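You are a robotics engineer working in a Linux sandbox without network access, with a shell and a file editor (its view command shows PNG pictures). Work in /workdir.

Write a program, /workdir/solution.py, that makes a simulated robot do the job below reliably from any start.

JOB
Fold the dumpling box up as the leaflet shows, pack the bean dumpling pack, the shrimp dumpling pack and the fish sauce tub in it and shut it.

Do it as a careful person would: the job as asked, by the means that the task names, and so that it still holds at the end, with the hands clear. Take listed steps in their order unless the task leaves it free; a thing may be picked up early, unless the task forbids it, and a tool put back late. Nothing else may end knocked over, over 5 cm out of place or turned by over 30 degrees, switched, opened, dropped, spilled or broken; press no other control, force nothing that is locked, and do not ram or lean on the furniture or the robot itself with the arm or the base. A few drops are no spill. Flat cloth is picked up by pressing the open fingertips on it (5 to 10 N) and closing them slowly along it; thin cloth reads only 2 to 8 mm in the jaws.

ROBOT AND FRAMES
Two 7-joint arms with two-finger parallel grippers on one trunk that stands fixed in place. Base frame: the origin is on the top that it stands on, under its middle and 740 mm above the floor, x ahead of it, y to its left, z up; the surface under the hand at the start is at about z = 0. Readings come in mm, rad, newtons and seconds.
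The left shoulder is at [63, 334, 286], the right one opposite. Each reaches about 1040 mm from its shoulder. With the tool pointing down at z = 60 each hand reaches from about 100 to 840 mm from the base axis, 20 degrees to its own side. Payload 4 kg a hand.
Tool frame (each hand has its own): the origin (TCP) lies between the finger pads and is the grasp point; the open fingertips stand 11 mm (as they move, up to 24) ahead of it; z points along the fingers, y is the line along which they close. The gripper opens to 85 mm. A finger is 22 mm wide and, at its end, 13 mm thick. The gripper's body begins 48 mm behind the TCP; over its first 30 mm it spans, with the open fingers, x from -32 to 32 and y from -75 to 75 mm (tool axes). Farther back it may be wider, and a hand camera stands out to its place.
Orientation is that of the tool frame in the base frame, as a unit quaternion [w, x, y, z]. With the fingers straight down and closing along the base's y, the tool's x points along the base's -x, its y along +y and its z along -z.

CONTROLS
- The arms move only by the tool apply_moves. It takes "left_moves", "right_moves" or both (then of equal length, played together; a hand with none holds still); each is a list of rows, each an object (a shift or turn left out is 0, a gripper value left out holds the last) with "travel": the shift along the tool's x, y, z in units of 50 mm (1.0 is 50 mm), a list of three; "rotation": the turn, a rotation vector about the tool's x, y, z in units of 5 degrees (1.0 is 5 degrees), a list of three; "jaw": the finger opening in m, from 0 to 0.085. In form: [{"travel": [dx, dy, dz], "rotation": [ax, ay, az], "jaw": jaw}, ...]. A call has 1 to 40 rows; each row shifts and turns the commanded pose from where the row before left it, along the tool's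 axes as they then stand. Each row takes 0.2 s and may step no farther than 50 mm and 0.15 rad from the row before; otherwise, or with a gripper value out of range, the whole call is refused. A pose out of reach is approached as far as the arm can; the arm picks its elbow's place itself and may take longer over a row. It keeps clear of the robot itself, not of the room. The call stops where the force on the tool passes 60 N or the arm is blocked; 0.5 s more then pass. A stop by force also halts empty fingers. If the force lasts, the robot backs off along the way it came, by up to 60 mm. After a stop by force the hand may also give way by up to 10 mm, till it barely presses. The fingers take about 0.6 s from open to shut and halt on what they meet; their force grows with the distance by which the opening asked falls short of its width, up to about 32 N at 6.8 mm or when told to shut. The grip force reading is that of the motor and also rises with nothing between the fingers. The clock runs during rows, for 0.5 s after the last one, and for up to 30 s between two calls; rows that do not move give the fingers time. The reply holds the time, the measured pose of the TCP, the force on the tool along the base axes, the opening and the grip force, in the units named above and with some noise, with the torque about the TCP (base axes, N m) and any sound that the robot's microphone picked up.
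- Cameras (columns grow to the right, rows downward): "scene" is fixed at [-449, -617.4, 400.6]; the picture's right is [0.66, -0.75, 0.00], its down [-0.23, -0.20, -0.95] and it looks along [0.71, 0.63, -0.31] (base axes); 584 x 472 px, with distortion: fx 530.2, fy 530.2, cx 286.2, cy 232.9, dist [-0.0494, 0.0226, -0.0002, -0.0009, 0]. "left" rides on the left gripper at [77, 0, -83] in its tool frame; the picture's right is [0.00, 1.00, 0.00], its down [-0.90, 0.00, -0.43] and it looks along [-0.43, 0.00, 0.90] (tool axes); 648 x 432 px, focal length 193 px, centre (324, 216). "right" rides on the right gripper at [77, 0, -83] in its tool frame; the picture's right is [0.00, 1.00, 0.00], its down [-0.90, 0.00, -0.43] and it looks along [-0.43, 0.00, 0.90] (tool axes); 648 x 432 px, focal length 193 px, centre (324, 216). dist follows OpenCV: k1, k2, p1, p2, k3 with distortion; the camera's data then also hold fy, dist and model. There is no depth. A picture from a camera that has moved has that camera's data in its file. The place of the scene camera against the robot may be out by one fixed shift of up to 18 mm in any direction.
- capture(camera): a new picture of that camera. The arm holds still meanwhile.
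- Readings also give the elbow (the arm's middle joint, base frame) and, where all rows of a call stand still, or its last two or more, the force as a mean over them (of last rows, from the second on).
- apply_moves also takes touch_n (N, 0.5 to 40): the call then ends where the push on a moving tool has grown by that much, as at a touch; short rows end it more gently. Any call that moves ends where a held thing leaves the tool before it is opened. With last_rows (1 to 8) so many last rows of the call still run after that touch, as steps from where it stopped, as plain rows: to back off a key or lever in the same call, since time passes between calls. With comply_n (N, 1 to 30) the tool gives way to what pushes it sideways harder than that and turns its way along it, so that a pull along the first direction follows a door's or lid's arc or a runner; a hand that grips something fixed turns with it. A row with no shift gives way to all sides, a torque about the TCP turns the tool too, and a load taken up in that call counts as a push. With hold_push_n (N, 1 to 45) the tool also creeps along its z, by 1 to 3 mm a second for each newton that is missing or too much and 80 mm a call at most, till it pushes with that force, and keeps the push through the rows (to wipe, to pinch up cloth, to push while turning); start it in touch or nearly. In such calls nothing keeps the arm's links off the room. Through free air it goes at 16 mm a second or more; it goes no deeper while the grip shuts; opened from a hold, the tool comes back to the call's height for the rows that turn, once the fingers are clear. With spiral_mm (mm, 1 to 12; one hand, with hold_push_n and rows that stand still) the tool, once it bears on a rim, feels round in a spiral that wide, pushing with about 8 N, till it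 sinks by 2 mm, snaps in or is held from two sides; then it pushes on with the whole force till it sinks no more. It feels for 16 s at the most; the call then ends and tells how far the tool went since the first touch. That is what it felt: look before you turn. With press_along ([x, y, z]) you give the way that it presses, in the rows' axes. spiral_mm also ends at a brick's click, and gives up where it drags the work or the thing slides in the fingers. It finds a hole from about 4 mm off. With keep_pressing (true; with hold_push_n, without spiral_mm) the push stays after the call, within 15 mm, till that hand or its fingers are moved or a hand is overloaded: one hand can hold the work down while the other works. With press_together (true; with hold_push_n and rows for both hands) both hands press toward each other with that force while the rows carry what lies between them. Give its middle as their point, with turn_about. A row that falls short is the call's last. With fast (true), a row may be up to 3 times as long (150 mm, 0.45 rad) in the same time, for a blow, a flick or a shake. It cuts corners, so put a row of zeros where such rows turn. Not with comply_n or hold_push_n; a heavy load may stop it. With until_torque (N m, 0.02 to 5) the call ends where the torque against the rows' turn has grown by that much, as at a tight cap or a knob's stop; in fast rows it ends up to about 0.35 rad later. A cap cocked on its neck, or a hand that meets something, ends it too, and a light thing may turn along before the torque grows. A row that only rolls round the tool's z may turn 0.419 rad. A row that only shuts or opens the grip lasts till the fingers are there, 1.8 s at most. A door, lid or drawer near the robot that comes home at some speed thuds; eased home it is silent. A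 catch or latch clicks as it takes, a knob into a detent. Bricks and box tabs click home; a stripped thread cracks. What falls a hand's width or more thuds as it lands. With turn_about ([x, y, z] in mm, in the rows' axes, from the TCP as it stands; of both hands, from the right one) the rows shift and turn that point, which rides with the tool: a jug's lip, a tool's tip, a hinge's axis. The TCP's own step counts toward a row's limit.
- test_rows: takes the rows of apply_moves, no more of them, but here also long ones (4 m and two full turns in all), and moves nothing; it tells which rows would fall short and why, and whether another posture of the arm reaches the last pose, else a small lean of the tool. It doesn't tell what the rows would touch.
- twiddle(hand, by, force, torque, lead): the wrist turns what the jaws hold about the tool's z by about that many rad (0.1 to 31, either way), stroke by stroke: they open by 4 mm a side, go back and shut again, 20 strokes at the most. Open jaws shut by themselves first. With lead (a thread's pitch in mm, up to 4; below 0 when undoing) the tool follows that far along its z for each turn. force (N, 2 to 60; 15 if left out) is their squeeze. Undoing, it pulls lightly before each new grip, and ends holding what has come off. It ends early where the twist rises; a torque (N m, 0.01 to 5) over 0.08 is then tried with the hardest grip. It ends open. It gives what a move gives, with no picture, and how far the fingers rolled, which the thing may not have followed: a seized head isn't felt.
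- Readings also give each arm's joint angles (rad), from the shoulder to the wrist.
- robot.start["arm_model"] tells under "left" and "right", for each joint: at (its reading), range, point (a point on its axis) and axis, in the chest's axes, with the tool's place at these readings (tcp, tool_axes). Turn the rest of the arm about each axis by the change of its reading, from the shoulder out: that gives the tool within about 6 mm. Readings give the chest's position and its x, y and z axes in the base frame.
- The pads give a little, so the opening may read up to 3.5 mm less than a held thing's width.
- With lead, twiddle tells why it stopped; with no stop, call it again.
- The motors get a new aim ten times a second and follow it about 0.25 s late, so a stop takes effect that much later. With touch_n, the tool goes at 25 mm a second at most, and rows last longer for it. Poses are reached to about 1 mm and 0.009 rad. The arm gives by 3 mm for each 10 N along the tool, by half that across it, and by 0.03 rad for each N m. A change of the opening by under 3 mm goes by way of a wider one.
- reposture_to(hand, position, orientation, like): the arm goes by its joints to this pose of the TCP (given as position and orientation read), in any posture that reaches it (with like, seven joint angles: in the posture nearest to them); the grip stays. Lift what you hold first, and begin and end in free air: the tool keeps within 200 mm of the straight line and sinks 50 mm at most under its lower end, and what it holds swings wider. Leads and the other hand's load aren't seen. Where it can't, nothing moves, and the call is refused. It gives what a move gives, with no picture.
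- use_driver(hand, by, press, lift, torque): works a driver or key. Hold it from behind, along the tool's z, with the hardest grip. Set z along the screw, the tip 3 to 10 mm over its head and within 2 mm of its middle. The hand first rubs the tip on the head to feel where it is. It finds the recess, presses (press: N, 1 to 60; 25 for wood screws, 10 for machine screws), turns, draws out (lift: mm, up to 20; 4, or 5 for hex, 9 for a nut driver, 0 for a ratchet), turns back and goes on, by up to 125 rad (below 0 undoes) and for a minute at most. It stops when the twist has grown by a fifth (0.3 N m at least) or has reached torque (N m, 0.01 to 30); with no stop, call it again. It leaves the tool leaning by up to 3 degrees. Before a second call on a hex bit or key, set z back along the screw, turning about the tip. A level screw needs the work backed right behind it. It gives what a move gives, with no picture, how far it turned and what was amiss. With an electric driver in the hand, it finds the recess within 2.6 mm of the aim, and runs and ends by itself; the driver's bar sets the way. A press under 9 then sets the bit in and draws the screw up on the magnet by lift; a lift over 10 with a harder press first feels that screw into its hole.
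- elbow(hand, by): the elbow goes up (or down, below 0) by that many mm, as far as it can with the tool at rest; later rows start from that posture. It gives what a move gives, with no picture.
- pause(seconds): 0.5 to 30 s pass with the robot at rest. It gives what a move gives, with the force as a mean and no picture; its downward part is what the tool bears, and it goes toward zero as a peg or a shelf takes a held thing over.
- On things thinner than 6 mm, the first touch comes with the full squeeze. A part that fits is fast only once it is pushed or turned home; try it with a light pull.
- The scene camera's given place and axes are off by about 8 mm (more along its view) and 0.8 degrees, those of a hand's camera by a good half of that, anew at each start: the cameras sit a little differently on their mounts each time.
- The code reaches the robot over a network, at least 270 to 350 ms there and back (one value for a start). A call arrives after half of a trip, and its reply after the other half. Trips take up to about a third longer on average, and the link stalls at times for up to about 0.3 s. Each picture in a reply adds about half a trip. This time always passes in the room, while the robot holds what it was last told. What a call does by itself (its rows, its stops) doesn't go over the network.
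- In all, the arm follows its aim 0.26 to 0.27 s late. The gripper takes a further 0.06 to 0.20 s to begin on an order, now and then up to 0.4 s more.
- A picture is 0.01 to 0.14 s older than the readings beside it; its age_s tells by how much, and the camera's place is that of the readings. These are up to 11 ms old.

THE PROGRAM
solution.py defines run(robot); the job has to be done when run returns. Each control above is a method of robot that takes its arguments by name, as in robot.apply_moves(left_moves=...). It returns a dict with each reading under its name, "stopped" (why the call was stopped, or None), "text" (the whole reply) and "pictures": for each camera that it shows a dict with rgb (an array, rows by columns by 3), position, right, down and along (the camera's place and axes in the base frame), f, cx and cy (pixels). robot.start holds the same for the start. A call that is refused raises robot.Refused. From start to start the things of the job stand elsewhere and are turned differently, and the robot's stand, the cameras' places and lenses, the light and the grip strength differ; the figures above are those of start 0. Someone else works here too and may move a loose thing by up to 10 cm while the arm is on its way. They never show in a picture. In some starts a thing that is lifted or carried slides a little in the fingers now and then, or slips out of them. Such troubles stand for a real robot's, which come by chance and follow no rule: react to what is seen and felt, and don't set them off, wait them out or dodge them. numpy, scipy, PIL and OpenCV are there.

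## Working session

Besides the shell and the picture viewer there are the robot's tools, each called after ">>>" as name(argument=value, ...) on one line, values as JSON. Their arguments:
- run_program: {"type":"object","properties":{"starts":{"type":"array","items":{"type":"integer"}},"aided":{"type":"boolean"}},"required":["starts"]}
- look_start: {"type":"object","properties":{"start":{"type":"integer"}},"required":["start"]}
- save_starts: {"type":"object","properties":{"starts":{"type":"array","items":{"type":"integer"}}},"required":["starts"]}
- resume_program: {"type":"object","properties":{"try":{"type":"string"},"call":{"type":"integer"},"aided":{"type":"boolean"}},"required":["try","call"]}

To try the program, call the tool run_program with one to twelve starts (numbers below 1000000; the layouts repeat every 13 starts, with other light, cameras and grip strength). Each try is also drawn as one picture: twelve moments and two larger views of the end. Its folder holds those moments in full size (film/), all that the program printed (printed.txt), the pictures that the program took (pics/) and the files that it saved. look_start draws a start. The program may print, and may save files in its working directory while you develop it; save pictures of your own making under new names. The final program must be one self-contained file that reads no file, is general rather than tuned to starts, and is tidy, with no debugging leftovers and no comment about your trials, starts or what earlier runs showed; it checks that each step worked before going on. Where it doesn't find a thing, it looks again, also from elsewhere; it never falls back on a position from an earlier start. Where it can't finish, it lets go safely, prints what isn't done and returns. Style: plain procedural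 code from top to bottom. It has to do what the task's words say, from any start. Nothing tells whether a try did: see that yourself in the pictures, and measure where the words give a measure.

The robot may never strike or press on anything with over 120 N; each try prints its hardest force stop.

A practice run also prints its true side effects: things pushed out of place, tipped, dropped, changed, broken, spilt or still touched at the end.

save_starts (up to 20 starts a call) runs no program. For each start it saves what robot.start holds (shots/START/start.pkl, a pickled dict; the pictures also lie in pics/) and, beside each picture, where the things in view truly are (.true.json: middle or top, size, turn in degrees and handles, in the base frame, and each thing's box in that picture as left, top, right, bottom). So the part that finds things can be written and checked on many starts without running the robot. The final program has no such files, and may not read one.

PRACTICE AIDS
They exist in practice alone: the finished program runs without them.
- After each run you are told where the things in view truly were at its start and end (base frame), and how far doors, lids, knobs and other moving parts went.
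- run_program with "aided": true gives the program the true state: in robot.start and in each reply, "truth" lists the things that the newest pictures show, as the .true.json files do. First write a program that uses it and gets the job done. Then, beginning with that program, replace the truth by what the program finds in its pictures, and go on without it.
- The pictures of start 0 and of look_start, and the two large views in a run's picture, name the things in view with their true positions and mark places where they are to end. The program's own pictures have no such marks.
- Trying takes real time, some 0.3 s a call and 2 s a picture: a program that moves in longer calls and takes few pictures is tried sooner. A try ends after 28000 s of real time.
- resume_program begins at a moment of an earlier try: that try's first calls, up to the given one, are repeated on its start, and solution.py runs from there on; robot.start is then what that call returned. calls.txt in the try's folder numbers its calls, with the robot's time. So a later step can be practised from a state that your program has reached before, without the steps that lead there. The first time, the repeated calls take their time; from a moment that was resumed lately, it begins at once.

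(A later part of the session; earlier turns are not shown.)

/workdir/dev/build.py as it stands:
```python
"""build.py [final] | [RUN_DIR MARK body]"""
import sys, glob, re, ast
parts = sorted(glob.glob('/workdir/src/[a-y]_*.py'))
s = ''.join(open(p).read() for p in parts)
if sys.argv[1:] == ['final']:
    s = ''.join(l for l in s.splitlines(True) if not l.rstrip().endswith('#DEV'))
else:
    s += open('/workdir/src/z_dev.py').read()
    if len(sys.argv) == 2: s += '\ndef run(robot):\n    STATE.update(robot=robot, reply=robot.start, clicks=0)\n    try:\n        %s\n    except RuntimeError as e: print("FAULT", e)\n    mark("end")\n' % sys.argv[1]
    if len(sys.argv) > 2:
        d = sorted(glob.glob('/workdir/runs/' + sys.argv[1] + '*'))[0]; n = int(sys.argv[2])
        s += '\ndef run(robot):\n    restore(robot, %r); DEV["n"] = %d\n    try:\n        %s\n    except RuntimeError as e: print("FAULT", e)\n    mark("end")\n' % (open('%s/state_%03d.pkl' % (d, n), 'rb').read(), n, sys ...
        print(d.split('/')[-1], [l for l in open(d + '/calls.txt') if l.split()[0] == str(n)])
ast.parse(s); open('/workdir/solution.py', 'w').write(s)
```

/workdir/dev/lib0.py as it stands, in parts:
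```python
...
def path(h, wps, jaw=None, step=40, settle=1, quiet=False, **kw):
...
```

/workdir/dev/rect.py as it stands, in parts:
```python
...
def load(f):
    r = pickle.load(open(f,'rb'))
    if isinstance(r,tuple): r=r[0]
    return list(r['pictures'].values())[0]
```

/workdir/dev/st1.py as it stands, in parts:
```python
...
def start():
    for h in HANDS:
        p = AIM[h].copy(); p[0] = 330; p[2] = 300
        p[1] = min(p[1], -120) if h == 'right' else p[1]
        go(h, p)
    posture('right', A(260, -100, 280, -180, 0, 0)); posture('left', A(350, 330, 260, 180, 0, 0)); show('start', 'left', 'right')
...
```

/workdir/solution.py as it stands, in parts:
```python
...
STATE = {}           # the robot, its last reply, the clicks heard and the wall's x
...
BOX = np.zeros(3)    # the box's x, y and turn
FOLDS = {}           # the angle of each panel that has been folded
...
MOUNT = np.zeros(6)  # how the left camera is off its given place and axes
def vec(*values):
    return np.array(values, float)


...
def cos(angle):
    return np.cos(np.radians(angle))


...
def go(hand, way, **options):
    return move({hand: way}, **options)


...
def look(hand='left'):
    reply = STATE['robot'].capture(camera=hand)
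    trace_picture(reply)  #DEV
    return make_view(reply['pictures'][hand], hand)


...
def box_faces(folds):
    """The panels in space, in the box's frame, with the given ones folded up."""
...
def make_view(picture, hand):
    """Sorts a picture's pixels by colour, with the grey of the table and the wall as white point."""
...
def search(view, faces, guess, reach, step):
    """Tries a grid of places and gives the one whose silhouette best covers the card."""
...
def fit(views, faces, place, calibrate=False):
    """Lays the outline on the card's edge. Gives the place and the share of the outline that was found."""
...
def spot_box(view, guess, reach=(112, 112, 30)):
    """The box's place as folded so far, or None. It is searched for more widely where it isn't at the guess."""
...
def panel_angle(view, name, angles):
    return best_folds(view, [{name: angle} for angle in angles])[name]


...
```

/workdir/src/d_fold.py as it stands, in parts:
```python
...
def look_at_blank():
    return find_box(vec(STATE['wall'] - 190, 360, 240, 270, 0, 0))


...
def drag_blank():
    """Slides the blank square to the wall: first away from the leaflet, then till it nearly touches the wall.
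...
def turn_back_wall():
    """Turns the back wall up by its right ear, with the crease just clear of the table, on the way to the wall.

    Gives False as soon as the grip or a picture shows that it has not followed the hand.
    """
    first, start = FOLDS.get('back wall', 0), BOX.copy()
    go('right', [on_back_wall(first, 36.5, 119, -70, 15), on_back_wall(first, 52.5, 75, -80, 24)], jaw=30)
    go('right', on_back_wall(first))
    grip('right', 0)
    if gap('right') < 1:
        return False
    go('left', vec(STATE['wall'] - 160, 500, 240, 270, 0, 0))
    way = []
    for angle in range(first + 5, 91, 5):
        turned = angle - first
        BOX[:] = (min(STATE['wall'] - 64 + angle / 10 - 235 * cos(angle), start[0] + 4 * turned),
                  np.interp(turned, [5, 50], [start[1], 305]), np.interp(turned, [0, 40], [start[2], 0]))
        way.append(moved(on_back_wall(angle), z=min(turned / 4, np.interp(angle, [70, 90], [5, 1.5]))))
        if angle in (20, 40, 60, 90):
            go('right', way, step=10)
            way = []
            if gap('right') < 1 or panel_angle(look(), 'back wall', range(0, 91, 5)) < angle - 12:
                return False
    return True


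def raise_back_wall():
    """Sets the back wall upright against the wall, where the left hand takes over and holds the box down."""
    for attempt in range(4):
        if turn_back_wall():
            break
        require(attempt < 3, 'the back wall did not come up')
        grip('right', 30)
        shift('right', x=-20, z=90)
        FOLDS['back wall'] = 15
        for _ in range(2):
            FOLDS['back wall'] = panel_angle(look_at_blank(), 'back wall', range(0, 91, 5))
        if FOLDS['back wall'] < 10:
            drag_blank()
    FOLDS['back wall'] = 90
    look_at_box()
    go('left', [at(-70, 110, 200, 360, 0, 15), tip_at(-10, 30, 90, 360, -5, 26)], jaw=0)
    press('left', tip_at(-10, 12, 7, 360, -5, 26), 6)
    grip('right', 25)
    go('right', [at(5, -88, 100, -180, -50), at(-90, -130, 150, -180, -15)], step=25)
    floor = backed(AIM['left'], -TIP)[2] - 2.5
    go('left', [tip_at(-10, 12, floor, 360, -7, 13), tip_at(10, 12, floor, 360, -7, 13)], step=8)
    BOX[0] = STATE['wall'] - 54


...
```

```bash
cd /workdir && cat src/z_dev.py; cat dev/lg.sh; dev/lg.sh 080_start1041 93 117 | cut -c1-260
```

```text
import pickle, inspect, os
np.set_printoptions(precision=1, suppress=True, linewidth=200)
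DEV = {'n': 0, 'truth': {}, 'jaw': {'left': 85, 'right': 85}}
def log(*a): open('log.txt', 'a').write(' '.join(map(str, a)) + '\n')
def where(): return '/'.join(f.function for f in inspect.stack()[::-1] if f.filename == inspect.stack()[0].filename and f.function not in ('run', 'where', 'trace_call', 'call', 'move', 'go', 'shift', 'trace_picture', 'look', 'check_way', 'do_job', '<module>', '<listcomp>'))
def true_state(r):
    T = {t['name'].replace('dumpling box ', ''): t for t in r.get('truth') or []}
    DEV['truth'].update(T); b = T.get('dumpling box')
    ab = lambda n: ''.join(w[0] for w in n.split())
    return ' '.join('%s=%.0f' % (ab(n), t['now']) for n, t in sorted(T.items()) if abs(t.get('now', 0)) > 1) + (' B%s y%.0f t%.0f' % (np.array(b['centre']), wrap(b['yaw'] + 90), b['tilt']) if b else '')
def note(r): return [l[:110] for l in r['text'].split('\n') if not l.startswith(('left_', 'right_', 'chest', 'clock', 'left joints', 'right joints', 'hardest', 'stops so'))] or ''
def trace_call(control):
    r = STATE['reply']; DEV['n'] += 1; out = []
    for h, p in DEV.pop('moving', {}).items():
        m = measured(h); j = np.degrees(r[h + '_joint angles']); d = SIGN[h] * (180 - j[6] - j[0] + j[2] - j[4] * cos(j[5])) - p[3]
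        if abs(d) > 50 and not r['stopped']: log('SPIN', h, d, j)
        out.append('| %s %s e%s F%s g%.1f' % (h[0], np.r_[turn(-BOX[2]) @ (m[:2] - BOX[:2]), m[2]], (m - p)[:3], force(h), gap(h)) + (' ELB%s' % vec(*r[h + '_elbow']) if r[h + '_elbow'][0] > STATE.get('wall', 450) - 130 else ''))
    log('#%d t%.0f' % (DEV['n'], r['clock']), where(), true_state(r), *out, note(r))
def trace_picture(r):
    DEV['n'] += 1; true_state(r); its = [(n[:4], t['centre'], t['yaw'], t.get('tilt')) for t in r.get('truth') or [] for n in [t['name']] if n in ITEMS and 'pack' in where()]
    pickle.dump((r, dict(FOLDS), BOX.copy(), MOUNT.copy(), where()), open('p%03d.pkl' % DEV['n'], 'wb'))
    log('#%d PIC' % DEV['n'], where(), *its)
def check_way(ways, poses, jaw):
    DEV['moving'] = dict(zip(ways, poses[-1]))
    for h, way in zip(ways, poses.transpose(1, 0, 2)):
        d = np.array([wrist_from_shoulder(h, p)[0] for p in way]); x = max(backed(p, 310)[0] for p in way); wall = STATE.get('wall', 450)
        if x > wall - 80 or d.min() < 262 or d.max() > 730: log('WRIST', where(), h, way[-1], 'x %.0f d %.0f..%.0f' % (x, d.min(), d.max()))
def trace(*a): log('  >>', *a)
def mark(name):
    keep = {k: v for k, v in STATE.items() if k not in ('robot', 'reply')}; keep['packed'] = list(PACKED); keep['seen'] = dict(SEEN)
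    pickle.dump((keep, dict(AIM), BOX.copy(), dict(FOLDS), MOUNT.copy()), open('state_%03d.pkl' % DEV['n'], 'wb')); log('MARK', DEV['n'], name)
def restore(robot, path):
    keep, aim, box, folds, mount = pickle.loads(path)
    PACKED[:] = keep.pop('packed', []); SEEN.update(keep.pop('seen', {}))
    STATE.update(keep, robot=robot, reply=robot.start, clicks=0); AIM.update(aim); BOX[:] = box; FOLDS.update(folds); MOUNT[:] = mount
    if 'left_position' not in robot.start: call('pause', seconds=0.5)
def fumble(kind):
    done = set()
    if kind.startswith(('pivot', 'curl')):
        real_go = go; n = [0]
        def fake_go(hand, way, **o):
            if kind[0] == 'p' and 'turn_back_wall' in where() and o.get('step') == 10:
                n[0] += 1
                if n[0] == int(kind[-1]):
                    log('FUMBLE pivot'); real_go(hand, way[:len(way) // 2], **o); real_go(hand, AIM[hand], jaw=7, rest=3); real_go(hand, AIM[hand], jaw=0, rest=4); return real_go(hand, way[len(way) // 2:], **o)
            if 'curl_tuck' in where() and hand == 'right' and isinstance(way, list) and len(way) == 4 and o.get('step') == (8 if kind[-1] in '13' else 6) and 'c' not in done:
                done.add('c'); log('FUMBLE curl')
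                if kind[-1] in '13': return real_go(hand, way + [moved(way[-1], x=-45, z=-15), moved(way[-1], z=-10, x=-10)], **o)
                return real_go(hand, way + [moved(way[-1], x=-50), way[-1]], **o)
            return real_go(hand, way, **o)
        globals()['go'] = fake_go
    elif kind == 'side':
        real_pack = pack_item
        def fake_pack(N):
            if 'tub' in N:
                go('left', vec(STATE['wall'] - 130, BOX[1] - 175, 230, 320, 0, 0)); find_item(N, 0); p = SEEN[N] * [1, 1, 0]; log('FUMBLE side')
                g = grasp_pose(p, 0, 0, 33, 44); e = vec(195, -140, 36, *grasp_pose(p, 0, 180, -54, 44)[3:])
                go('left', [hub(0), backed(g, 100), backed(g, 30)], jaw=85); go('left', g, step=5, touch_n=4); grip('left', 36); shift('left', z=80)
                go('left', [hub(0), hub(180), moved(e, z=40)]); go('left', moved(e, z=-10), step=5, touch_n=2); grip('left', 60); go('left', backed(AIM['left'], 40)); shift('left', z=50); go('left', hub(180, 240))
            real_pack(N)
        globals()['pack_item'] = fake_pack
    elif kind == 'flat':
        real = raise_side_wall
        def fake(hand, extra=0):
            if hand in done: return real(hand, extra)
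            done.add(hand); s = SIGN[hand]; log('FUMBLE', kind)
            go(hand, [at(-100, s * 160, 130, AIM[hand][3]), at(-100, s * 160, 130, FORWARD[hand]), astride(hand, 110, 100, 0)], jaw=0)
        globals()['raise_side_wall'] = fake
    else:
        real = roll_inner_wall
        def fake(hand):
            if hand in done: return real(hand)
            done.add(hand); log('FUMBLE', kind)
            if kind == 'half': go(hand, [moved(AIM[hand], z=14)] + [astride(hand, v, z, 0) for v, z in ((85, 114), (65, 100), (61, 88), (64, 77))], step=10)
            return False
        globals()['roll_inner_wall'] = fake
def drops(*F):
    while F and isinstance(F[0], str): fumble(F[0]); F = F[1:]
    F = list(F); real = set_down
    def fake(place, level, over, lean, width):
        f = F.pop(0) if F and place[0] > 300 else None
        if f is None: return real(place, level, over, lean, width)
        end = moved(grasp_pose(place, level, 0, lean, width), z=85 - level)
        if isinstance(f, tuple):
            here = AIM['left'].copy(); way = [moved(here, z=-45), vec(190, 85, 75, 255, 0, 0)]
            go('left', way + [vec(*f, 0, 0)]); log('DROP', f); grip('left', width + 6); go('left', way[::-1] + [here]); return
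        go('left', AIM['left'] + f * (end - AIM['left'])); log('DROP', f); grip('left', width + 6); go('left', end)
    globals()['set_down'] = fake
#!/bin/bash
# dev/lg.sh RUN from to : log lines between call numbers, compact
awk -v a=$2 -v b=$3 '/^#/{n=substr($1,2)+0} n>=a && n<=b' /workdir/runs/$1/log.txt | sed -E 's/\. /  /g; s/\.\]/]/g; s/ +/ /g; s/\[ /[/g; s/ \]/]/g; s/ t[0-9]+ [a-z_/]*\/([a-z_]+\/?[a-z_]*) / \1 /' | cut -c1-${4:-190}
#93 fake_go lbe=94 rbe=94 B[197 273 1] y0 t0 | r [105.8 -81.6 75.8] e[-0.2 -1.6 -0.2] F[0 -0.2 -0.4] g29.8 
WRIST raise_back_wall/turn_back_wall/fake_go right [288.4 191.7 33 -179.5 27 0.2] x 429 d 640..643
#94 fake_go lbe=94 rbe=94 B[197 273 1] y0 t0 | r [92.1 -81.1 34] e[1.1 1.4 1] F[0 0.1 -0.6] g29.8 
WRIST raise_back_wall/turn_back_wall/grip/fake_go right [288.8 192.3 33.4 -179.5 27 0.2] x 430 d 641..641
#95 fake_go lbe=94 rbe=90 B[197 276 1] y0 t0 | r [92.2 -81 34.2] e[0.8 0.9 0.8] F[-0.2 0.2 -0] g2.3 
#96 fake_go lbe=94 rbe=90 B[197 276 1] y0 t0 | l [146.4 226.7 238.3] e[1.1 1.3 -1.7] F[0.4 0.8 -0.2] g85.3 
FUMBLE pivot
#97 fake_go bw=9 lbe=94 rbe=90 B[204 278 2] y0 t1 | r [73.4 -89 41.3] e[-0.1 0.3 -0.2] F[0.5 -0.1 0.1] g2.3 
#98 fake_go lbe=94 rbe=90 B[204 278 1] y0 t0 | r [74.2 -88.7 40.7] e[0.8 0.5 -0.7] F[-0.1 0.4 0.3] g7.4 
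#99 fake_go lbe=94 rbe=90 B[204 279 1] y0 t0 | r [74.2 -88.6 40.8] e[0.5 0.4 -0.3] F[0.1 0.3 -0.1] g1.9 
#100 fake_go bw=8 fw=2 lbe=94 l=-1 rbe=90 B[214 284 2] y0 t1 | r [76.2 -82.8 48.4] e[-1.6 -0.3 -0.5] F[-2.4 -0.6 -0.6] g1.9 
#101 PIC raise_back_wall/turn_back_wall
 >> angle {'back wall': 10} [-726 -217 0 -442 -997 -1638 -2337 -3108 -3923 -4571 -4841 -5014 -5422 -5791 -5978 -6421 -6641 -6641 -6738]
#102 fake_go bw=28 fw=2 lbe=94 l=2 rbe=90 tf=-82 B[257 298 3] y0 t2 | r [60.3 -83.3 55.4] e[-1.3 -0.8 0.8] F[-1.7 -0.6 0.7] g1.9 
#103 PIC raise_back_wall/turn_back_wall
 >> angle {'back wall': 35} [-2623 -2341 -1970 -1551 -1085 -574 -33 0 -314 -717 -1306 -2035 -2823 -3663 -4543 -5270 -5741 -6192 -6198]
#104 fake_go bw=48 fw=1 lbe=94 l=-3 rbe=90 tf=-130 B[322 304 2] y1 t1 | r [43 -83.7 53.7] e[-1.5 -1.2 -0.8] F[-1.4 -0 0.1] g1.9 
#105 PIC raise_back_wall/turn_back_wall
 >> angle {'back wall': 50} [-2773 -2891 -2948 -2909 -2778 -2506 -2073 -1585 -1022 -454 0 -577 -1132 -1152 -511 -502 -1491 -2687 -3083]
#106 fake_go bw=85 fw=1 lbe=94 l=29 rbe=95 rfe=1 tf=-70 B[432 302 2] y5 t1 | r [12.8 -81.5 39.1] e[-8.7 1 -0.9] F[-14.6 -3 0.5] g1.9 
#107 PIC raise_back_wall/turn_back_wall
 >> angle {'back wall': 90} [-4363 -5002 -5673 -6172 -6647 -7107 -7494 -7786 -7920 -7831 -7398 -6667 -5670 -4375 -2882 -1486 -1180 -864 0]
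#108 fake_go bw=86 fw=1 lbe=94 l=28 rbe=94 rfe=1 tf=-69 B[436 303 2] y4 t0 | l [-77.8 59 236.4] e[2.2 -1 -3.6] F[0.2 -0.9 0] g85.3 
#109 PIC raise_back_wall/look_at_box/find_box
 >> box [436.9 304.1 3.6]
#110 fake_go bw=86 lbe=94 l=28 rbe=93 rfe=1 tf=-69 B[437 304 2] y3 t0 | l [-11.9 39.9 110.9] e[0.2 -0.6 -0.6] F[0.5 -0.2 -0.8] g0.0 
#111 fake_go bw=87 lbe=94 l=36 rbe=90 rfe=1 tf=-101 B[442 306 1] y0 t0 | l [-18.7 37.5 74.1] e[-7.6 14.5 31.6] F[-34.3 15 52.1] g0.0 ['stopped in row 4 (left hand): the force on the tool pas
MARK 111 fault
#112 fake_go bw=87 lbe=94 l=36 rbe=90 rfe=1 tf=-89 B[442 306 1] y0 t0 | l [-18.9 37.9 76.2] e[-0.2 0.4 2.1] F[-0.2 0.4 1.2] g39.9 
#113 fake_go bw=87 lbe=94 l=35 rbe=90 rfe=1 tf=-93 B[442 306 1] y0 t0 | l [-19.5 37.7 77.6] e[1 -3.1 -4.5] F[-4.1 1 3.1] g39.9 
#114 fake_go bw=87 lbe=94 l=29 rbe=90 rfe=1 tf=-72 B[442 306 1] y0 t0 | l [-28.2 63.4 170] e[3.9 -1.5 -5.7] F[0.2 -0.1 -0.2] g39.9 
#115 fake_go bw=78 fw=2 lbe=94 l=29 rbe=90 rfe=1 tf=-66 B[421 314 4] y5 t2 | r [17.5 -82.9 37.4] e[0.1 0 -1.1] F[-0.3 0 -0.2] g42.0 
#116 fake_go bw=75 fw=2 lbe=94 l=29 rbe=90 rfe=1 tf=-65 B[411 314 4] y4 t3 | r [9.4 -82.2 41.1] e[-0.9 0.2 -0.6] F[-0 -0.1 0.2] g42.0 
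#117 fake_go bw=62 lbe=94 l=25 rbe=90 rfe=1 tf=-62 B[358 313 2] y0 t1 | r [-41.8 -79.7 109.3] e[1.8 -0.6 0.8] F[0.1 -0.2 -0.2] g42.0 
```

```bash
cd /workdir && dev/lg.sh 080_start1044 88 130 230; ls runs/080_start1044 runs/080_start1044/pics | head -60
```

```text
#88 fake_go rbe=95 B[196 284 1] y0 t0 | l [84.7 143.8 24.7] e[0.5 3.9 1.3] F[-0.8 6.7 8.8] g0.2 
#89 fake_go lbe=29 rbe=95 B[196 284 1] y0 t0 | l [84.5 137.1 47.8] e[0.3 4.2 0.4] F[0.6 10.9 5.3] g0.2 
#90 fake_go lbe=10 rbe=95 B[196 284 1] y0 t0 | l [83.8 152.4 46.6] e[-0.4 0 -0.8] F[0.7 -0.1 0.3] g0.2 
#91 fake_go lbe=10 rbe=95 B[196 284 1] y0 t0 | l [83.4 143.2 25] e[-0.8 2.9 0.2] F[0.9 7.4 3.7] g0.2 
#92 fake_go lbe=64 rbe=95 B[196 284 1] y0 t0 | l [83.4 117.1 58.6] e[-0.8 0.3 0.1] F[0.2 1 0] g0.2 
#93 fake_go lbe=172 rbe=95 B[196 284 1] y0 t0 | l [83.1 61.1 29.3] e[-1.1 1.3 4.9] F[0 4 16.8] g0.2 
#94 fake_go lbe=94 rbe=95 B[196 284 1] y0 t0 | l [83.8 111.8 111.4] e[-0.4 1 0] F[-0.4 -0.5 -0.2] g0.2 
#95 fake_go lbe=94 rbe=95 B[195 283 1] y-1 t0 | r [84.2 -33.6 104.8] e[-0.8 -0.2 -0.8] F[-0.4 -0.1 0.8] g0.2 
#96 fake_go lbe=94 rbe=95 B[195 283 1] y-1 t0 | l [84.6 111.7 172.2] e[0.4 0.9 0.8] F[-0.3 0.4 0.7] g0.2 
#97 fake_go lbe=94 rbe=95 B[195 283 1] y-1 t0 | r [39.7 -147.8 148.8] e[-0.3 2.2 -1.2] F[0 -0.5 0.1] g0.2 
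#98 fake_go lbe=94 rbe=95 B[195 283 1] y-1 t0 | l [114 77.5 240.5] e[0.4 0.1 0.5] F[0.2 -0.3 0.3] g84.8 
#99 PIC crease_back_ears/crease_back_ear/look_at_blank/find_box
 >> box [195.2 283.7 -0.7]
 >> angle {'left back ear': 90} [-1117 -1053 -892 -651 -361 -46 0]
MARK 99 raise_back_wall
WRIST raise_back_wall/turn_back_wall/fake_go/fake_go right [300.2 202.4 76 -180.7 24 -0.3] x 426 d 543..649
#100 fake_go lbe=94 rbe=95 B[195 283 1] y-1 t0 | r [107.8 -78.9 76.3] e[1.8 1 0.3] F[0.1 0.1 -0.4] g30.0 
WRIST raise_back_wall/turn_back_wall/fake_go/fake_go right [285.2 200.1 33 -180.7 27 -0.3] x 426 d 643..646
#101 fake_go lbe=94 rbe=95 B[195 283 1] y-1 t0 | r [90.8 -82.8 33.5] e[-0.2 -0.3 0.5] F[-0.2 -0.1 -0.3] g30.0 
WRIST raise_back_wall/turn_back_wall/grip/fake_go/fake_go right [285.1 200 33.2 -180.7 27 -0.3] x 426 d 643..643
#102 fake_go lbe=94 rbe=90 B[195 284 1] y-1 t0 | r [90.9 -82.8 33.6] e[0 -0.2 0.4] F[-0.1 -0.2 0.1] g1.8 
#103 fake_go lbe=94 rbe=90 B[195 284 1] y-1 t0 | l [141.2 218.8 240.2] e[-1 0.7 0.2] F[0.2 0.7 -0.2] g84.8 
#104 fake_go bw=17 fw=3 lbe=94 rbe=90 B[217 291 4] y0 t3 | r [77.4 -83.2 49.7] e[-0.4 -0.7 0.8] F[0.3 -0.1 0.6] g1.8 
#105 PIC raise_back_wall/turn_back_wall
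 >> angle {'back wall': 20} [-2916 -2247 -1546 -787 0 -424 -1396 -2510 -3765 -4885 -5871 -6501 -7032 -7700 -7781 -8000 -8355 -8651 -9168]
FUMBLE pivot
#106 fake_go bw=28 fw=2 lbe=94 rbe=90 B[236 296 3] y0 t2 | r [45.8 -88 52.3] e[0.6 -0.5 -0.2] F[0.1 -0.4 0.7] g1.8 
#107 fake_go bw=8 fw=1 lbe=94 rbe=90 B[208 297 8] y0 t8 | r [46.1 -88.4 53.2] e[0.6 -0.7 0.8] F[0.1 0.2 -0] g6.2 
#108 fake_go bw=8 fw=1 lbe=94 rbe=90 B[208 296 8] y0 t8 | r [46.1 -88.4 53.1] e[0.4 -0.4 0.4] F[0.1 0.2 0] g2.2 
#109 fake_go bw=8 fw=1 lbe=94 l=2 rbe=92 tf=3 B[212 298 8] y0 t8 | r [48.7 -84.1 52.5] e[-13 -1.6 -2.1] F[-13.9 -6.7 3.8] g2.2 
#110 PIC raise_back_wall/turn_back_wall
 >> angle {'back wall': 0} [0 -339 -631 -882 -1097 -1385 -1724 -2167 -2699 -3479 -4307 -4515 -4071 -3604 -3378 -3584 -3688 -3531 -3528]
#111 fake_go bw=7 lbe=94 rbe=92 B[211 299 7] y0 t6 | r [61.4 -82 53.9] e[-0.3 0.5 -0.7] F[-2.7 -1 0.7] g30.0 
#112 fake_go bw=7 lbe=94 rbe=92 B[211 299 7] y0 t6 | r [41.3 -81.8 143.8] e[-0.4 0.7 -0.8] F[-0 -0.3 0.4] g30.0 
#113 fake_go bw=7 lbe=94 rbe=92 B[211 299 7] y0 t6 | l [48.7 60.4 239.3] e[-1.3 0.7 -0.7] F[-0.1 -0.3 -0.1] g84.8 
#114 PIC raise_back_wall/look_at_blank/find_box
 >> box None
#115 fake_go bw=7 lbe=94 rbe=92 B[211 299 7] y0 t6 | l [49.8 80.2 270.2] e[-0.2 0.5 0.2] F[-0 0.3 0.9] g84.8 
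#116 PIC raise_back_wall/look_at_blank/find_box
 >> box None
#117 fake_go bw=7 lbe=94 rbe=92 B[211 299 7] y0 t6 | l [30.2 39.2 289.1] e[0.2 -0.5 -0.9] F[-0.4 -0.6 0.1] g84.8 
#118 PIC raise_back_wall/look_at_blank/find_box
 >> box None
MARK 118 fault
#119 fake_go bw=7 lbe=94 rbe=92 B[211 299 7] y0 t6 | l [30.2 39.3 289.1] e[0 0.1 0] F[0.1 0.1 0.1] g84.8 
#120 fake_go bw=7 lbe=94 rbe=92 B[211 299 7] y0 t6 | l [29.7 38.8 297.8] e[-0.5 -0.4 0.7] F[-0 0 -0.2] g84.8 
#121 fake_go bw=7 lbe=94 rbe=92 B[211 299 7] y0 t6 | l [29.8 38.9 398.3] e[-0.2 0 0.9] F[0 0.2 -0] g84.8 
#122 fake_go bw=7 lbe=94 rbe=92 B[211 299 7] y0 t6 | r [41.3 -81.8 143.6] e[0 0 0] F[-0.1 0.1 0.1] g70.0 
#123 fake_go bw=7 lbe=94 rbe=92 B[211 299 7] y0 t6 | r [39 -81.4 151.2] e[-0.5 0.4 -0.2] F[-0.2 -0.1 0.6] g70.0 
#124 fake_go bw=7 lbe=94 rbe=92 B[211 299 7] y0 t6 | r [26.4 -83 249.9] e[0.4 -1.5 0.1] F[-0.1 0.3 0.2] g70.0 
runs/080_start1044:
calls.txt
film
film.png
log.txt
p006.pkl
p008.pkl
p010.pkl
p015.pkl
p017.pkl
p030.pkl
p043.pkl
p070.pkl
p071.pkl
p099.pkl
p105.pkl
p110.pkl
p114.pkl
p116.pkl
p118.pkl
pics
printed.txt
solution.py
state_000.pkl
state_004.pkl
state_010.pkl
state_013.pkl
state_015.pkl
state_043.pkl
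state_099.pkl
state_118.pkl

runs/080_start1044/pics:
000_left.json
000_left.png
000_right.json
000_right.png
000_scene.json
000_scene.png
008_left.json
008_left.png
011_left.json
011_left.png
014_left.json
014_left.png
022_left.json
022_left.png
025_left.json
025_left.png
043_left.json
043_left.png
060_left.json
060_left.png
094_left.json
094_left.png
095_right.json
095_right.png
128_left.json
128_left.png
135_left.json
```

```bash
cd /workdir && for r in 080_start1047 080_start1033 080_start1027; do echo == $r; grep -n "FUMBLE pivot" -A32 runs/$r/log.txt | grep -v WRIST | sed -E 's/\. /  /g; s/ +/ /g; s/ t[0-9]+ [a-z_/]*\/([a-z_]+\/?[a-z_]*) / \1 /' | cut -c1-150 | head -26; done
```

```text
== 080_start1047
129:FUMBLE pivot
130-#103 fake_go bw=47 fw=2 lbe=94 rbe=90 B[291 306 3.] y0 t2 | r [ 19.2 -82.5 54.8] e[ 0.7 0 -0.5] F[ 0.1 -0.1 0.3] g1.8 
131-#104 fake_go bw=19 lbe=94 rbe=90 tf=1 B[225 305 1.] y0 t0 | r [ 19 -82.7 54.5] e[ 0.2 -0.2 -0.6] F[-0.1 0.1 0.4] g6.1 
132-#105 fake_go bw=19 lbe=94 rbe=90 tf=1 B[225 305 1.] y0 t0 | r [ 18.9 -82.6 54.5] e[ 0 -0 -0.4] F[-0.1 0.2 -0.1] g0.1 
133-#106 fake_go bw=17 lbe=94 l=6 rbe=90 tf=5 B[225 305 4.] y1 t3 | r [ 44.6 -83 54.5] e[ 0.1 -0.5 0 ] F[-1.1 -0.2 0.8] g0.1 
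134-#107 fake_go bw=16 lbe=94 rbe=90 tf=1 B[214 299 3.] y8 t2 | r [ 45 -83.6 54.3] e[ 0.5 -0.9 -0.2] F[ 0 -0.3 0.6] g30.0 
135-#108 fake_go bw=16 lbe=94 rbe=90 tf=1 B[214 299 3.] y8 t2 | r [ 23.9 -82.3 143.9] e[-0.8 0.8 -0.5] F[ 0.2 -0.1 0.3] g30.0 
136-#109 fake_go bw=16 lbe=94 rbe=90 tf=1 B[214 299 3.] y8 t2 | l [-13.8 55.5 240.6] e[0.7 0.5 0.6] F[-0.1 -0.7 -0.2] g85.4 
137-#110 PIC raise_back_wall/look_at_blank/find_box
138- >> box [213.2 298.9 8.1]
139- >> angle {'back wall': 15} [ -2765 -1765 -706 0 -1044 -2186 -3398 -4549 -5593 -6443 -7544 -9397 -11650 -13853 -15396 -16330 -17244 -18161 -19529.
140-#111 fake_go bw=16 lbe=94 rbe=90 tf=1 B[214 299 3.] y8 t2 | l [105.4 47.1 240.6] e[0.7 0.4 0.6] F[-0.2 0 -0.1] g85.4 
141-#112 PIC raise_back_wall/look_at_blank/find_box
142- >> box [213.1 298.8 8.1]
143- >> angle {'back wall': 15} [ -2759 -1761 -698 0 -1036 -2172 -3387 -4548 -5577 -6446 -7549 -9391 -11652 -13883 -15402 -16332 -17241 -18155 -19525.
144-#113 fake_go bw=16 fw=1 lbe=94 rbe=90 tf=1 B[214 299 3.] y8 t2 | r [ 84.8 -80.8 87.8] e[ 0.1 -0.8 0.8] F[-0.1 0 -0.2] g30.0 
145-#114 fake_go bw=16 fw=1 lbe=94 rbe=90 tf=1 B[214 299 3.] y8 t2 | r [ 81.6 -83.2 40.8] e[ 0.3 -0.7 -0.8] F[-0.1 0.5 -0.5] g30.0 
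146-#115 fake_go bw=16 fw=1 lbe=94 rbe=90 tf=1 B[214 299 3.] y8 t2 | r [ 81.6 -83.2 40.8] e[ 0.2 -0.4 -0.5] F[ 0.1 0 -0 ] g2.0 
147-#116 fake_go bw=16 fw=1 lbe=94 rbe=90 tf=1 B[214 299 3.] y8 t2 | l [153.1 181.3 238.3] e[-1.1 0 -1.7] F[ 0.2 0.7 -0 ] g85.4 
148-#117 fake_go bw=18 fw=1 lbe=94 rbe=90 tf=1 B[217 301 2.] y7 t1 | r [ 77.5 -81.8 45.1] e[-0.4 0.7 -0 ] F[-0.2 -0.3 -0.7] g2.0 
149-#118 PIC raise_back_wall/turn_back_wall
150- >> angle {'back wall': 20} [ -2031 -1549 -931 -251 0 -927 -1810 -2929 -4205 -5608 -6875 -7476 -8029 -8194 -8023 -8345 -8672 -9197 -10365.]
151-#119 fake_go bw=36 fw=3 lbe=94 rbe=90 B[260 303 4.] y3 t3 | r [ 61.8 -81.4 54.4] e[ 0.1 1.1 -0.2] F[0.1 0.1 0.1] g2.0 
152-#120 PIC raise_back_wall/turn_back_wall
153- >> angle {'back wall': 40} [-4973 -4765 -4457 -4050 -3485 -2782 -1900 -871 0 -752 -2001 -3580 -5569 -6726 -7595 -8078 -8226 -8258 -8338.]
154-#121 fake_go bw=55 fw=3 lbe=94 rbe=91 B[323 305 4.] y0 t3 | r [ 44.2 -81.9 54.3] e[-0.3 0.6 -0.2] F[ 0.3 -0.1 0.8] g2.0 
== 080_start1033
128:FUMBLE pivot
129-#101 fake_go bw=72 fw=3 lbe=94 rbe=91 B[382 306 4.] y1 t3 | r [-30.8 -81.6 49.3] e[-0.8 0.9 -0.3] F[0.2 0.2 0.3] g2.0 
130-#102 fake_go bw=63 fw=3 lbe=94 l=6 rbe=90 tf=2 B[372 307 5.] y1 t4 | r [-30.9 -81.6 49.4] e[-0.6 0.5 -0.1] F[-0.1 0.2 0.1] g7.6 
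131-#103 fake_go bw=63 fw=3 lbe=94 l=7 rbe=90 tf=2 B[372 306 5.] y1 t4 | r [-30.9 -81.7 49.4] e[-0.3 0.2 -0.1] F[-0.1 0.1 0.1] g1.9 
132-#104 fake_go bw=80 fw=1 lbe=94 l=8 rbe=92 rlw=1 tf=1 B[432 305 2.] y2 t1 | r [ 20.6 -81.5 39.7] e[-0.9 1 -0.3] F[-0.8 0.2 0.6] g1.9 
133-#105 PIC raise_back_wall/turn_back_wall
134- >> angle {'back wall': 90} [ -5669 -6317 -7115 -7942 -8788 -9584 -10068 -10258 -10332 -10173 -9776 -9123 -8102 -6689 -5047 -4080 -2784 -1272 0.]
135-#106 fake_go bw=80 fw=1 lbe=94 l=8 rbe=92 rlw=1 tf=1 B[432 305 2.] y1 t1 | l [-79.5 57.6 240 ] e[ 0.5 -2.4 0 ] F[-0.2 -0.6 0.3] g85.1 
136-#107 PIC raise_back_wall/look_at_box/find_box
137- >> box [432.4 305.6 1.5]
138-#108 fake_go bw=80 lbe=94 l=8 rbe=92 rlw=1 tf=1 B[432 305 2.] y1 t1 | l [-11.9 42.1 112.8] e[0.1 1.6 1.3] F[ 0.6 -0.5 -1 ] g0.1 
139-#109 fake_go bw=80 fw=1 lbe=94 l=8 rbe=92 rlw=1 B[432 305 2.] y1 t1 | l [-14.7 24.1 42.6] e[-2.7 1.5 0.1] F[ 0.5 0 -0.5] g0.1 
140-#110 fake_go bw=80 fw=1 lbe=94 l=8 rbe=92 rlw=1 B[432 305 2.] y1 t1 | l [-11.8 22.6 28.1] e[ 0.2 0.1 -0.4] F[-0.4 -0.1 0.1] g0.1 
141-#111 fake_go bw=80 fw=1 lbe=94 l=8 rbe=92 rlw=1 B[432 305 2.] y1 t1 | l [-11.4 22.5 27.5] e[0.6 0 1 ] F[-0.4 0.1 3.6] g0.1 
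142-#112 fake_go bw=80 fw=1 lbe=94 l=8 rbe=92 rlw=1 B[432 305 2.] y1 t1 | l [-11.4 22.5 27.2] e[0.6 0 1.5] F[-0.7 0 5 ] g0.1 
143-#113 fake_go bw=82 fw=1 lbe=94 l=8 rbe=92 rlw=2 B[433 306 1.] y2 t0 | r [ 32.1 -82.9 39.4] e[ 0.6 0.7 -0.5] F[-0.2 -0.1 -0.2] g24.9 
144-#114 fake_go bw=82 fw=1 lbe=94 l=8 rbe=92 B[433 306 1.] y2 t0 | r [ -88.8 -130 148.4] e[ 1.2 0 -1.6] F[-0.4 -0.2 0.4] g24.9 
145-#115 fake_go bw=88 lbe=94 l=2 rbe=92 B[443 304 1.] y0 t0 | l [ 6.6 17 26.5] e[-0.5 -0.3 1.6] F[-3.5 0.5 6.8] g0.1 
146-MARK 115 raise_front_wall
147-#116 fake_go bw=88 lbe=94 l=2 rbe=92 B[443 304 1.] y0 t0 | l [-6.6 17.4 26.1] e[-0.2 -0.3 4.2] F[-5.1 0.5 13.4] g0.1 
148-#117 fake_go bw=88 lbe=94 l=2 rbe=92 B[443 304 1.] y0 t0 | l [-6.5 17.3 26 ] e[-0.1 -0.4 5.6] F[-4.9 0.7 16.8] g0.1 
149-#118 fake_go bw=88 lbe=94 l=2 rbe=92 B[443 304 1.] y0 t0 | r [-140.9 -62.7 130.6] e[-0.9 -0.7 0.6] F[ 0.5 -0.1 0.2] g24.9 
150-#119 fake_go bw=88 lbe=94 l=2 rbe=92 B[443 304 1.] y0 t0 | r [-140.6 -70.5 77.3] e[-1.1 0.5 0.6] F[ 0.2 0.1 -0.6] g0.0 
151-#120 fake_go bw=88 lbe=94 l=2 rbe=92 B[443 304 1.] y0 t0 | r [-140.2 -70.7 37.2] e[-0.7 0.3 0.5] F[ 0.3 0.3 -0.3] g0.0 
152-#121 fake_go bw=88 lbe=94 l=2 rbe=92 B[443 304 1.] y0 t0 | r [-138.9 -71.6 26.2] e[ 0.6 -0.6 -0.5] F[-0.8 0.3 -0.1] g0.0 
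153-#122 fake_go bw=88 lbe=94 l=2 rbe=92 B[443 304 1.] y0 t0 | r [-138.9 -71.6 26.4] e[ 0.6 -0.6 0.2] F[ 0.1 -0 -0.1] g0.0 
== 080_start1027
120:FUMBLE pivot
121-#96 fake_go bw=8 fw=2 lbe=94 rbe=90 B[205 276 2.] y1 t1 | r [ 73.1 -89.5 41.6] e[-0.4 0 0.1] F[ 0.3 -0.1 0.3] g1.8 
122-#97 fake_go fw=1 lbe=94 rbe=90 B[205 276 1.] y1 t0 | r [ 73.3 -89.4 41.3] e[-0.1 0.1 -0.3] F[-0.2 -0.2 -0.2] g7.5 
123-#98 fake_go fw=1 lbe=94 rbe=90 B[205 276 1.] y1 t0 | r [ 73.2 -89.5 41.3] e[-0.1 -0 -0.2] F[ 0 0.2 -0.2] g2.0 
124-#99 fake_go bw=8 fw=1 lbe=94 l=-3 rbe=90 B[212 283 2.] y1 t1 | r [ 73.9 -82.3 48.1] e[-3.9 0.1 -0.8] F[-3.8 -1.1 -0 ] g2.0 
125-#100 PIC raise_back_wall/turn_back_wall
126- >> angle {'back wall': 5} [ -460 0 -55 -512 -1101 -1872 -2775 -3851 -5084 -6156 -6656 -6940 -6956 -6799 -6476 -6582 -6881 -7315 -8011.]
127-#101 fake_go fw=1 lbe=94 rbe=90 B[210 284 1.] y0 t0 | r [ 73.8 -82.2 48.3] e[-4 0.2 -0.6] F[ 0.1 -0.1 -0.1] g30.0 
128-#102 fake_go fw=1 lbe=94 rbe=90 B[210 284 1.] y0 t0 | r [ 57.1 -82.7 137.5] e[ 0.9 -0.5 -1.2] F[-0.3 -0.3 0.9] g30.0 
129-#103 fake_go fw=1 lbe=94 rbe=90 B[210 284 1.] y0 t0 | l [ 93.8 77 240.2] e[0.4 0.3 0.2] F[-0.1 -0.8 -0.1] g84.9 
130-#104 PIC raise_back_wall/look_at_blank/find_box
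131- >> box [209.8 283.9 0.4]
132- >> angle {'back wall': 0} [ 0 -818 -1754 -2707 -3570 -4297 -4951 -5645 -6399 -7153 -8105 -9580 -11253 -12372 -12764 -12631 -12260 -12455 -14572.]
133-#105 fake_go fw=1 lbe=94 rbe=90 B[210 284 1.] y0 t0 | l [101.3 75.7 240.1] e[0.5 0.4 0.1] F[ 0.3 0 -0.2] g84.9 
134-#106 PIC raise_back_wall/look_at_blank/find_box
135- >> box [209.7 283.2 0.2]
136- >> angle {'back wall': 0} [ 0 -932 -1896 -2839 -3661 -4416 -5086 -5783 -6568 -7320 -8300 -9746 -11424 -12520 -12892 -12693 -12333 -12543 -14637.]
137-#107 fake_go fw=1 lbe=94 rbe=90 B[210 284 1.] y0 t0 | l [101.1 76.9 240.1] e[0.5 0.4 0.1] F[-0.2 0 0.4] g84.9 
138-#108 PIC raise_back_wall/drag_blank/look_at_blank/find_box
139- >> box [209.7 283.2 0.2]
140-#109 fake_go fw=1 lbe=94 rbe=90 B[210 284 1.] y0 t0 | l [100.3 198.2 239.1] e[-0.7 1.7 -0.9] F[-0.1 0.6 -0.2] g84.9 
141-#110 fake_go lbe=94 rbe=90 B[210 284 1.] y0 t0 | r [150.9 -1 100.5] e[ 0.9 -1 0.5] F[-0.1 0.2 -0.6] g85.1 
142-#111 fake_go lbe=94 rbe=90 B[210 284 1.] y0 t0 | r [150 1.6 27.5] e[0 1.6 0.5] F[ 0.1 0.4 -1 ] g85.1 
143-#112 fake_go lbe=94 rbe=90 B[210 284 1.] y0 t0 | r [149.2 0.3 12.9] e[-0.8 0.3 -0.1] F[ 0.1 -0.1 0.6] g85.1 
144-#113 fake_go lbe=94 rbe=90 B[210 284 1.] y0 t0 | r [149.5 0.6 12.6] e[-0.5 0.6 4.3] F[-0.4 -1 5.4] g85.1 
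145-#114 fake_go lbe=94 rbe=90 B[210 284 1.] y0 t0 | r [149.5 0.6 12.5] e[-0.5 0.6 7 ] F[-1.2 -2.2 9.4] g85.7 
```

```bash
cd /workdir && cat dev/pv.py | head -30; python3 dev/pv.py 080_start1044:110 080_start1044:114 080_start1044:118 080_start1044:f11; cat runs/080_start1044/printed.txt; ls runs/080_start1044/film
```

```text
import sys,pickle,glob,cv2,numpy as np
ims=[]
for a in sys.argv[1:]:
    d,n=a.split(':'); d=sorted(glob.glob('/workdir/runs/'+d+'*'))[0]
    if n[0]=='f': im=cv2.imread(sorted(glob.glob(d+'/film/*'))[int(n[1:])])
    else: im=list(pickle.load(open('%s/p%03d.pkl'%(d,int(n)),'rb'))[0]['pictures'].values())[0]['rgb'][...,::-1].copy()
    ims.append(cv2.resize(im,(648,432)))
c=min(2,len(ims))
while len(ims)%c: ims.append(ims[0]*0)
cv2.imwrite('/workdir/tmp/a.png',np.vstack([np.hstack(ims[i:i+c]) for i in range(0,len(ims),c)]))
Stopped: the box was lost from sight. Not done: raise the back and front walls; lock the side walls; pack the three items; shut the lid
00_0s.png
01_29s.png
02_51s.png
03_71s.png
04_98s.png
05_120s.png
06_153s.png
07_182s.png
08_219s.png
09_261s.png
10_307s.png
11_353s.png
```

View /workdir/tmp/a.png

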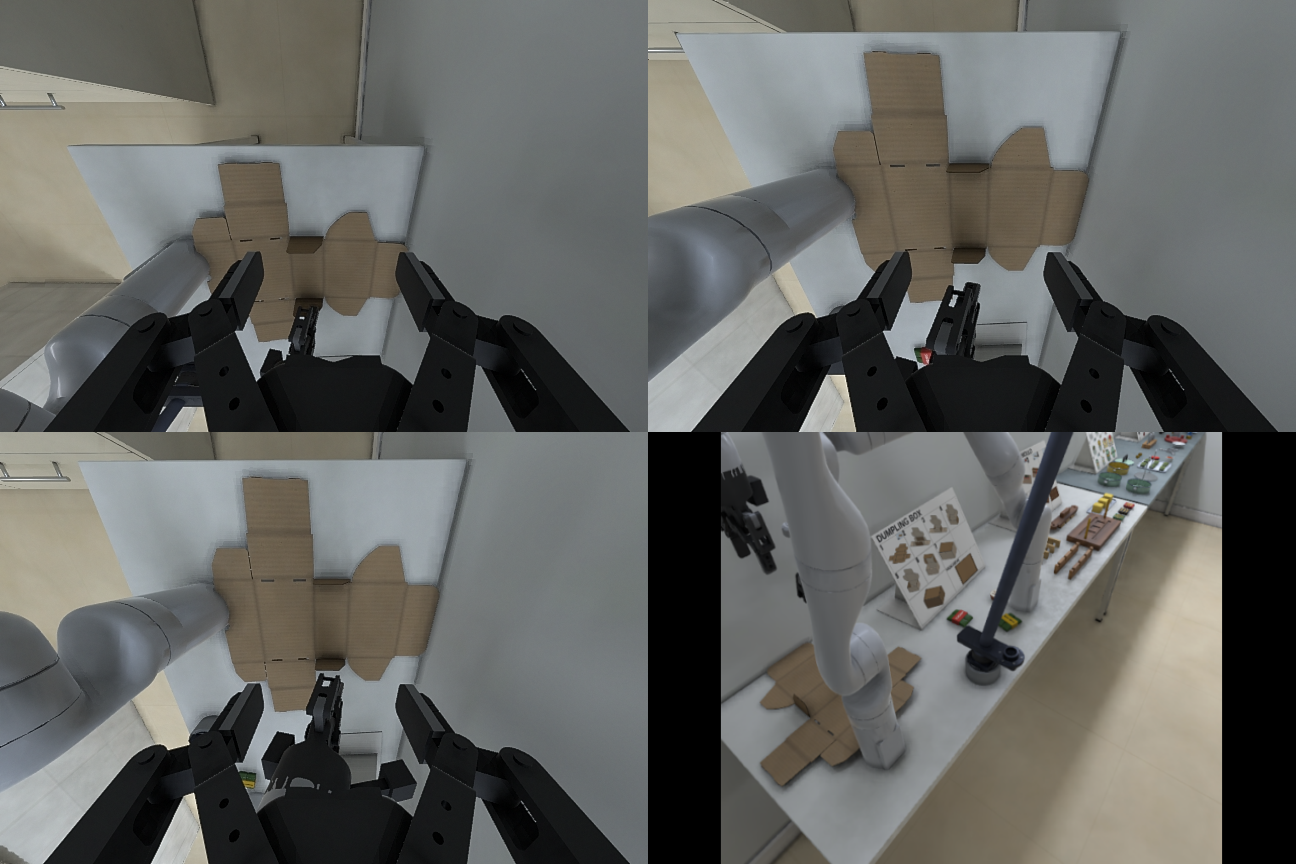

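```bash
cd /workdir && python3 dev/build.py final && cat > tmp/t1.py <<'E'
import sys,pickle,time,numpy as np
sys.path.insert(0,'/workdir')
import solution as S
for run,n in (('080_start1044',114),('080_start1044',116),('080_start1044',118),('080_start1047',110),('080_start1027',104)):
    r,F,B,M,w=pickle.load(open('/workdir/runs/%s/p%03d.pkl'%(run,n),'rb'))
    S.FOLDS.clear();S.FOLDS.update(F);S.BOX[:]=B;S.MOUNT[:]=M
    v=S.make_view(r['pictures']['left'],'left')
    out=[]
    for a in (0,5,10,15,25):
        t=time.time()
        faces=S.box_faces({**F,'back wall':a})
        wide=S.search(v,faces,B,(112,112,30),(16,16,10))
        p,s=S.fit([v],faces,wide)
        out.append((a,np.round(p).tolist(),round(s,2),round(time.time()-t,1)))
    print(run,n,B.round(),out)
E
python3 tmp/t1.py
```

```text
080_start1044 114 [260. 300.   0.] [(0, [211.0, 299.0, -0.0], np.float64(0.77), 0.6), (5, [210.0, 300.0, -0.0], np.float64(0.54), 0.6), (10, [210.0, 300.0, -0.0], np.float64(0.49), 0.5), (15, [210.0, 300.0, -0.0], np.float64(0.48), 0.6), (25, [210.0, 299.0, -0.0], np.float64(0.42), 0.6)]
080_start1044 116 [260. 300.   0.] [(0, [211.0, 300.0, -0.0], np.float64(0.81), 0.5), (5, [209.0, 300.0, -0.0], np.float64(0.59), 0.5), (10, [209.0, 300.0, -0.0], np.float64(0.53), 0.5), (15, [210.0, 300.0, -0.0], np.float64(0.5), 0.5), (25, [209.0, 300.0, -0.0], np.float64(0.49), 0.6)]
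080_start1044 118 [260. 300.   0.] [(0, [210.0, 300.0, -0.0], np.float64(0.8), 0.5), (5, [210.0, 300.0, -0.0], np.float64(0.55), 0.5), (10, [210.0, 300.0, -0.0], np.float64(0.48), 0.5), (15, [210.0, 300.0, -0.0], np.float64(0.48), 0.5), (25, [210.0, 300.0, -0.0], np.float64(0.44), 0.5)]
080_start1047 110 [325. 305.   0.] [(0, [212.0, 298.0, 8.0], np.float64(0.62), 0.5), (5, [212.0, 298.0, 8.0], np.float64(0.63), 0.6), (10, [212.0, 298.0, 8.0], np.float64(0.75), 0.6), (15, [213.0, 299.0, 8.0], np.float64(0.86), 0.5), (25, [213.0, 299.0, 8.0], np.float64(0.55), 0.6)]
080_start1027 104 [217. 283.   0.] [(0, [210.0, 283.0, 0.0], np.float64(0.92), 0.5), (5, [210.0, 284.0, 0.0], np.float64(0.65), 0.5), (10, [210.0, 284.0, 0.0], np.float64(0.61), 0.5), (15, [210.0, 284.0, 0.0], np.float64(0.58), 0.5), (25, [210.0, 284.0, 0.0], np.float64(0.54), 0.5)]
```

```bash
cd /workdir && for f in runs/07[29]_*/log.txt runs/080_*/log.txt; do grep -A1 "PIC raise_back_wall/turn_back_wall" $f | grep -o "back wall': [0-9]*" | awk '{printf $3" "} END{print ""}'; done; grep -h ">> wall" runs/072_*/log.txt | awk '{printf "%.0f ", $3}'; echo; for s in 1021 1027 1033 1041 1044 1047; do echo $s $((s%13)) $(grep -h ">> wall" runs/080_start$s/log.txt); done; cat dev/mkdrop.py
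```

```text
20 40 60 90 
5 20 40 60 90 
20 40 60 90 
10 35 50 90 
20 0 
20 40 20 40 60 90 
500 500 500 500 500 500 
1021 7 >> wall 500.03299302068984
1027 0 >> wall 500.03311759439407
1033 6 >> wall 499.9997154817745
1041 1 >> wall 500.0996934648876
1044 4 >> wall 500.133108458225
1047 7 >> wall 500.05886749617287
import pickle,subprocess,sys
plan=eval(sys.argv[1])
T={tuple(round(x) for x in pickle.load(open(f'/workdir/shots/{s}/start.pkl','rb'))['left_position']+pickle.load(open(f'/workdir/shots/{s}/start.pkl','rb'))['right_position']):d for s,d in plan.items()}
subprocess.run(['python3','/workdir/dev/build.py'])
open('/workdir/solution.py','a').write('''
_run = run
def run(robot):
    T = %r
    drops(*T[min(T, key=lambda k: np.linalg.norm(np.r_[robot.start['left_position'], robot.start['right_position']] - k))])
    _run(robot)
''' % T)
```

```bash
cd /workdir && for d in runs/05[5-9]_* runs/06[0-7]_*; do s=${d##*start}; w=$(grep -h ">> wall" $d/log.txt 2>/dev/null | awk '{printf "%.0f", $3}'); [ -n "$w" ] && echo $((s%13)) $w; done | sort -n | uniq -c
python3 - <<'E'
import re
p='/workdir/src/d_fold.py'; s=open(p).read()
s=s.replace("""        BOX[:] = (min(STATE['wall'] - 64 + angle / 10 - 235 * cos(angle), start[0] + 4 * turned),
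""","""        overhang = 235 * cos(angle - np.interp(angle, [50, 75], [6, 0]))
        BOX[:] = (min(STATE['wall'] - 64 + angle / 10 - overhang, start[0] + 4 * turned),
""")
s=s.replace("range(0, 91, 5)) < angle - 12:","range(0, 91, 5)) < angle - 8:")
s=s.replace('''def raise_back_wall():
''','''def back_wall_angle():
    """The angle at which the back wall has come to rest, wherever the blank has slid to."""
    def share(angle):
        faces = box_faces({**FOLDS, 'back wall': angle})
        return fit([view], faces, search(view, faces, BOX, (160, 48, 20), (16, 16, 10)))[1]

    go('left', vec(STATE['wall'] - 190, 360, 240, 270, 0, 0))
    view = look()
    return max([0, *range(10, 61, 5)], key=share)


def raise_back_wall():
''')
s=s.replace("""        FOLDS['back wall'] = 15
        for _ in range(2):
            FOLDS['back wall'] = panel_angle(look_at_blank(), 'back wall', range(0, 91, 5))
        if FOLDS['back wall'] < 10:
            drag_blank()
""","""        FOLDS['back wall'] = back_wall_angle()
        if FOLDS['back wall']:
            look_at_blank()
        else:
            drag_blank()
""")
open(p,'w').write(s)
E
python3 dev/build.py final && cat > tmp/t1.py <<'E'
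import sys,pickle,time,numpy as np
sys.path.insert(0,'/workdir')
import solution as S, glob
for run,n in (('080_start1044',114),('080_start1047',110),('080_start1027',104),('080_start1041',103),('080_start1041',105),('080_start1047',120)):
    r,F,B,M,w=pickle.load(open('/workdir/runs/%s/p%03d.pkl'%(run,n),'rb'))
    S.FOLDS.clear();S.FOLDS.update(F);S.BOX[:]=B;S.MOUNT[:]=M; S.STATE['wall']=500
    v=S.make_view(r['pictures']['left'],'left')
    S.go=lambda *a,**k:True; S.look=lambda:v
    t=time.time(); a=S.back_wall_angle(); S.FOLDS['back wall']=a; print(run,n,a,round(time.time()-t,1), S.spot_box(v,S.BOX))
E
python3 tmp/t1.py
```

```text
      6 0 500
      4 1 500
      8 2 450
      5 3 500
      4 4 500
      4 5 500
      3 6 500
      7 7 500
      2 8 500
      2 9 500
      1 10 500
      3 11 500
      3 12 500
080_start1044 114 0 4.4 [ 2.10805624e+02  2.99428448e+02 -1.63878322e-01]
080_start1047 110 15 4.1 [213.15220207 298.89507226   8.13225907]
080_start1027 104 0 3.9 [2.09690256e+02 2.83147750e+02 1.95327019e-01]
080_start1041 103 30 3.7 [2.57848278e+02 2.96980961e+02 1.10477697e-01]
080_start1041 105 50 3.9 [322.68114955 304.18795508   0.89944262]
080_start1047 120 40 4.4 [259.42379602 302.68728412   3.10961749]
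```

```bash
cd /workdir && python3 dev/mkdrop.py "{1041:['pivot1','side'],1044:['pivot2'],1042:['side'],1055:['pivot2'],1029:['pivot1'],1050:['side']}" && python3 -c "import ast;ast.parse(open('solution.py').read())"
```

```text
(no output)
```

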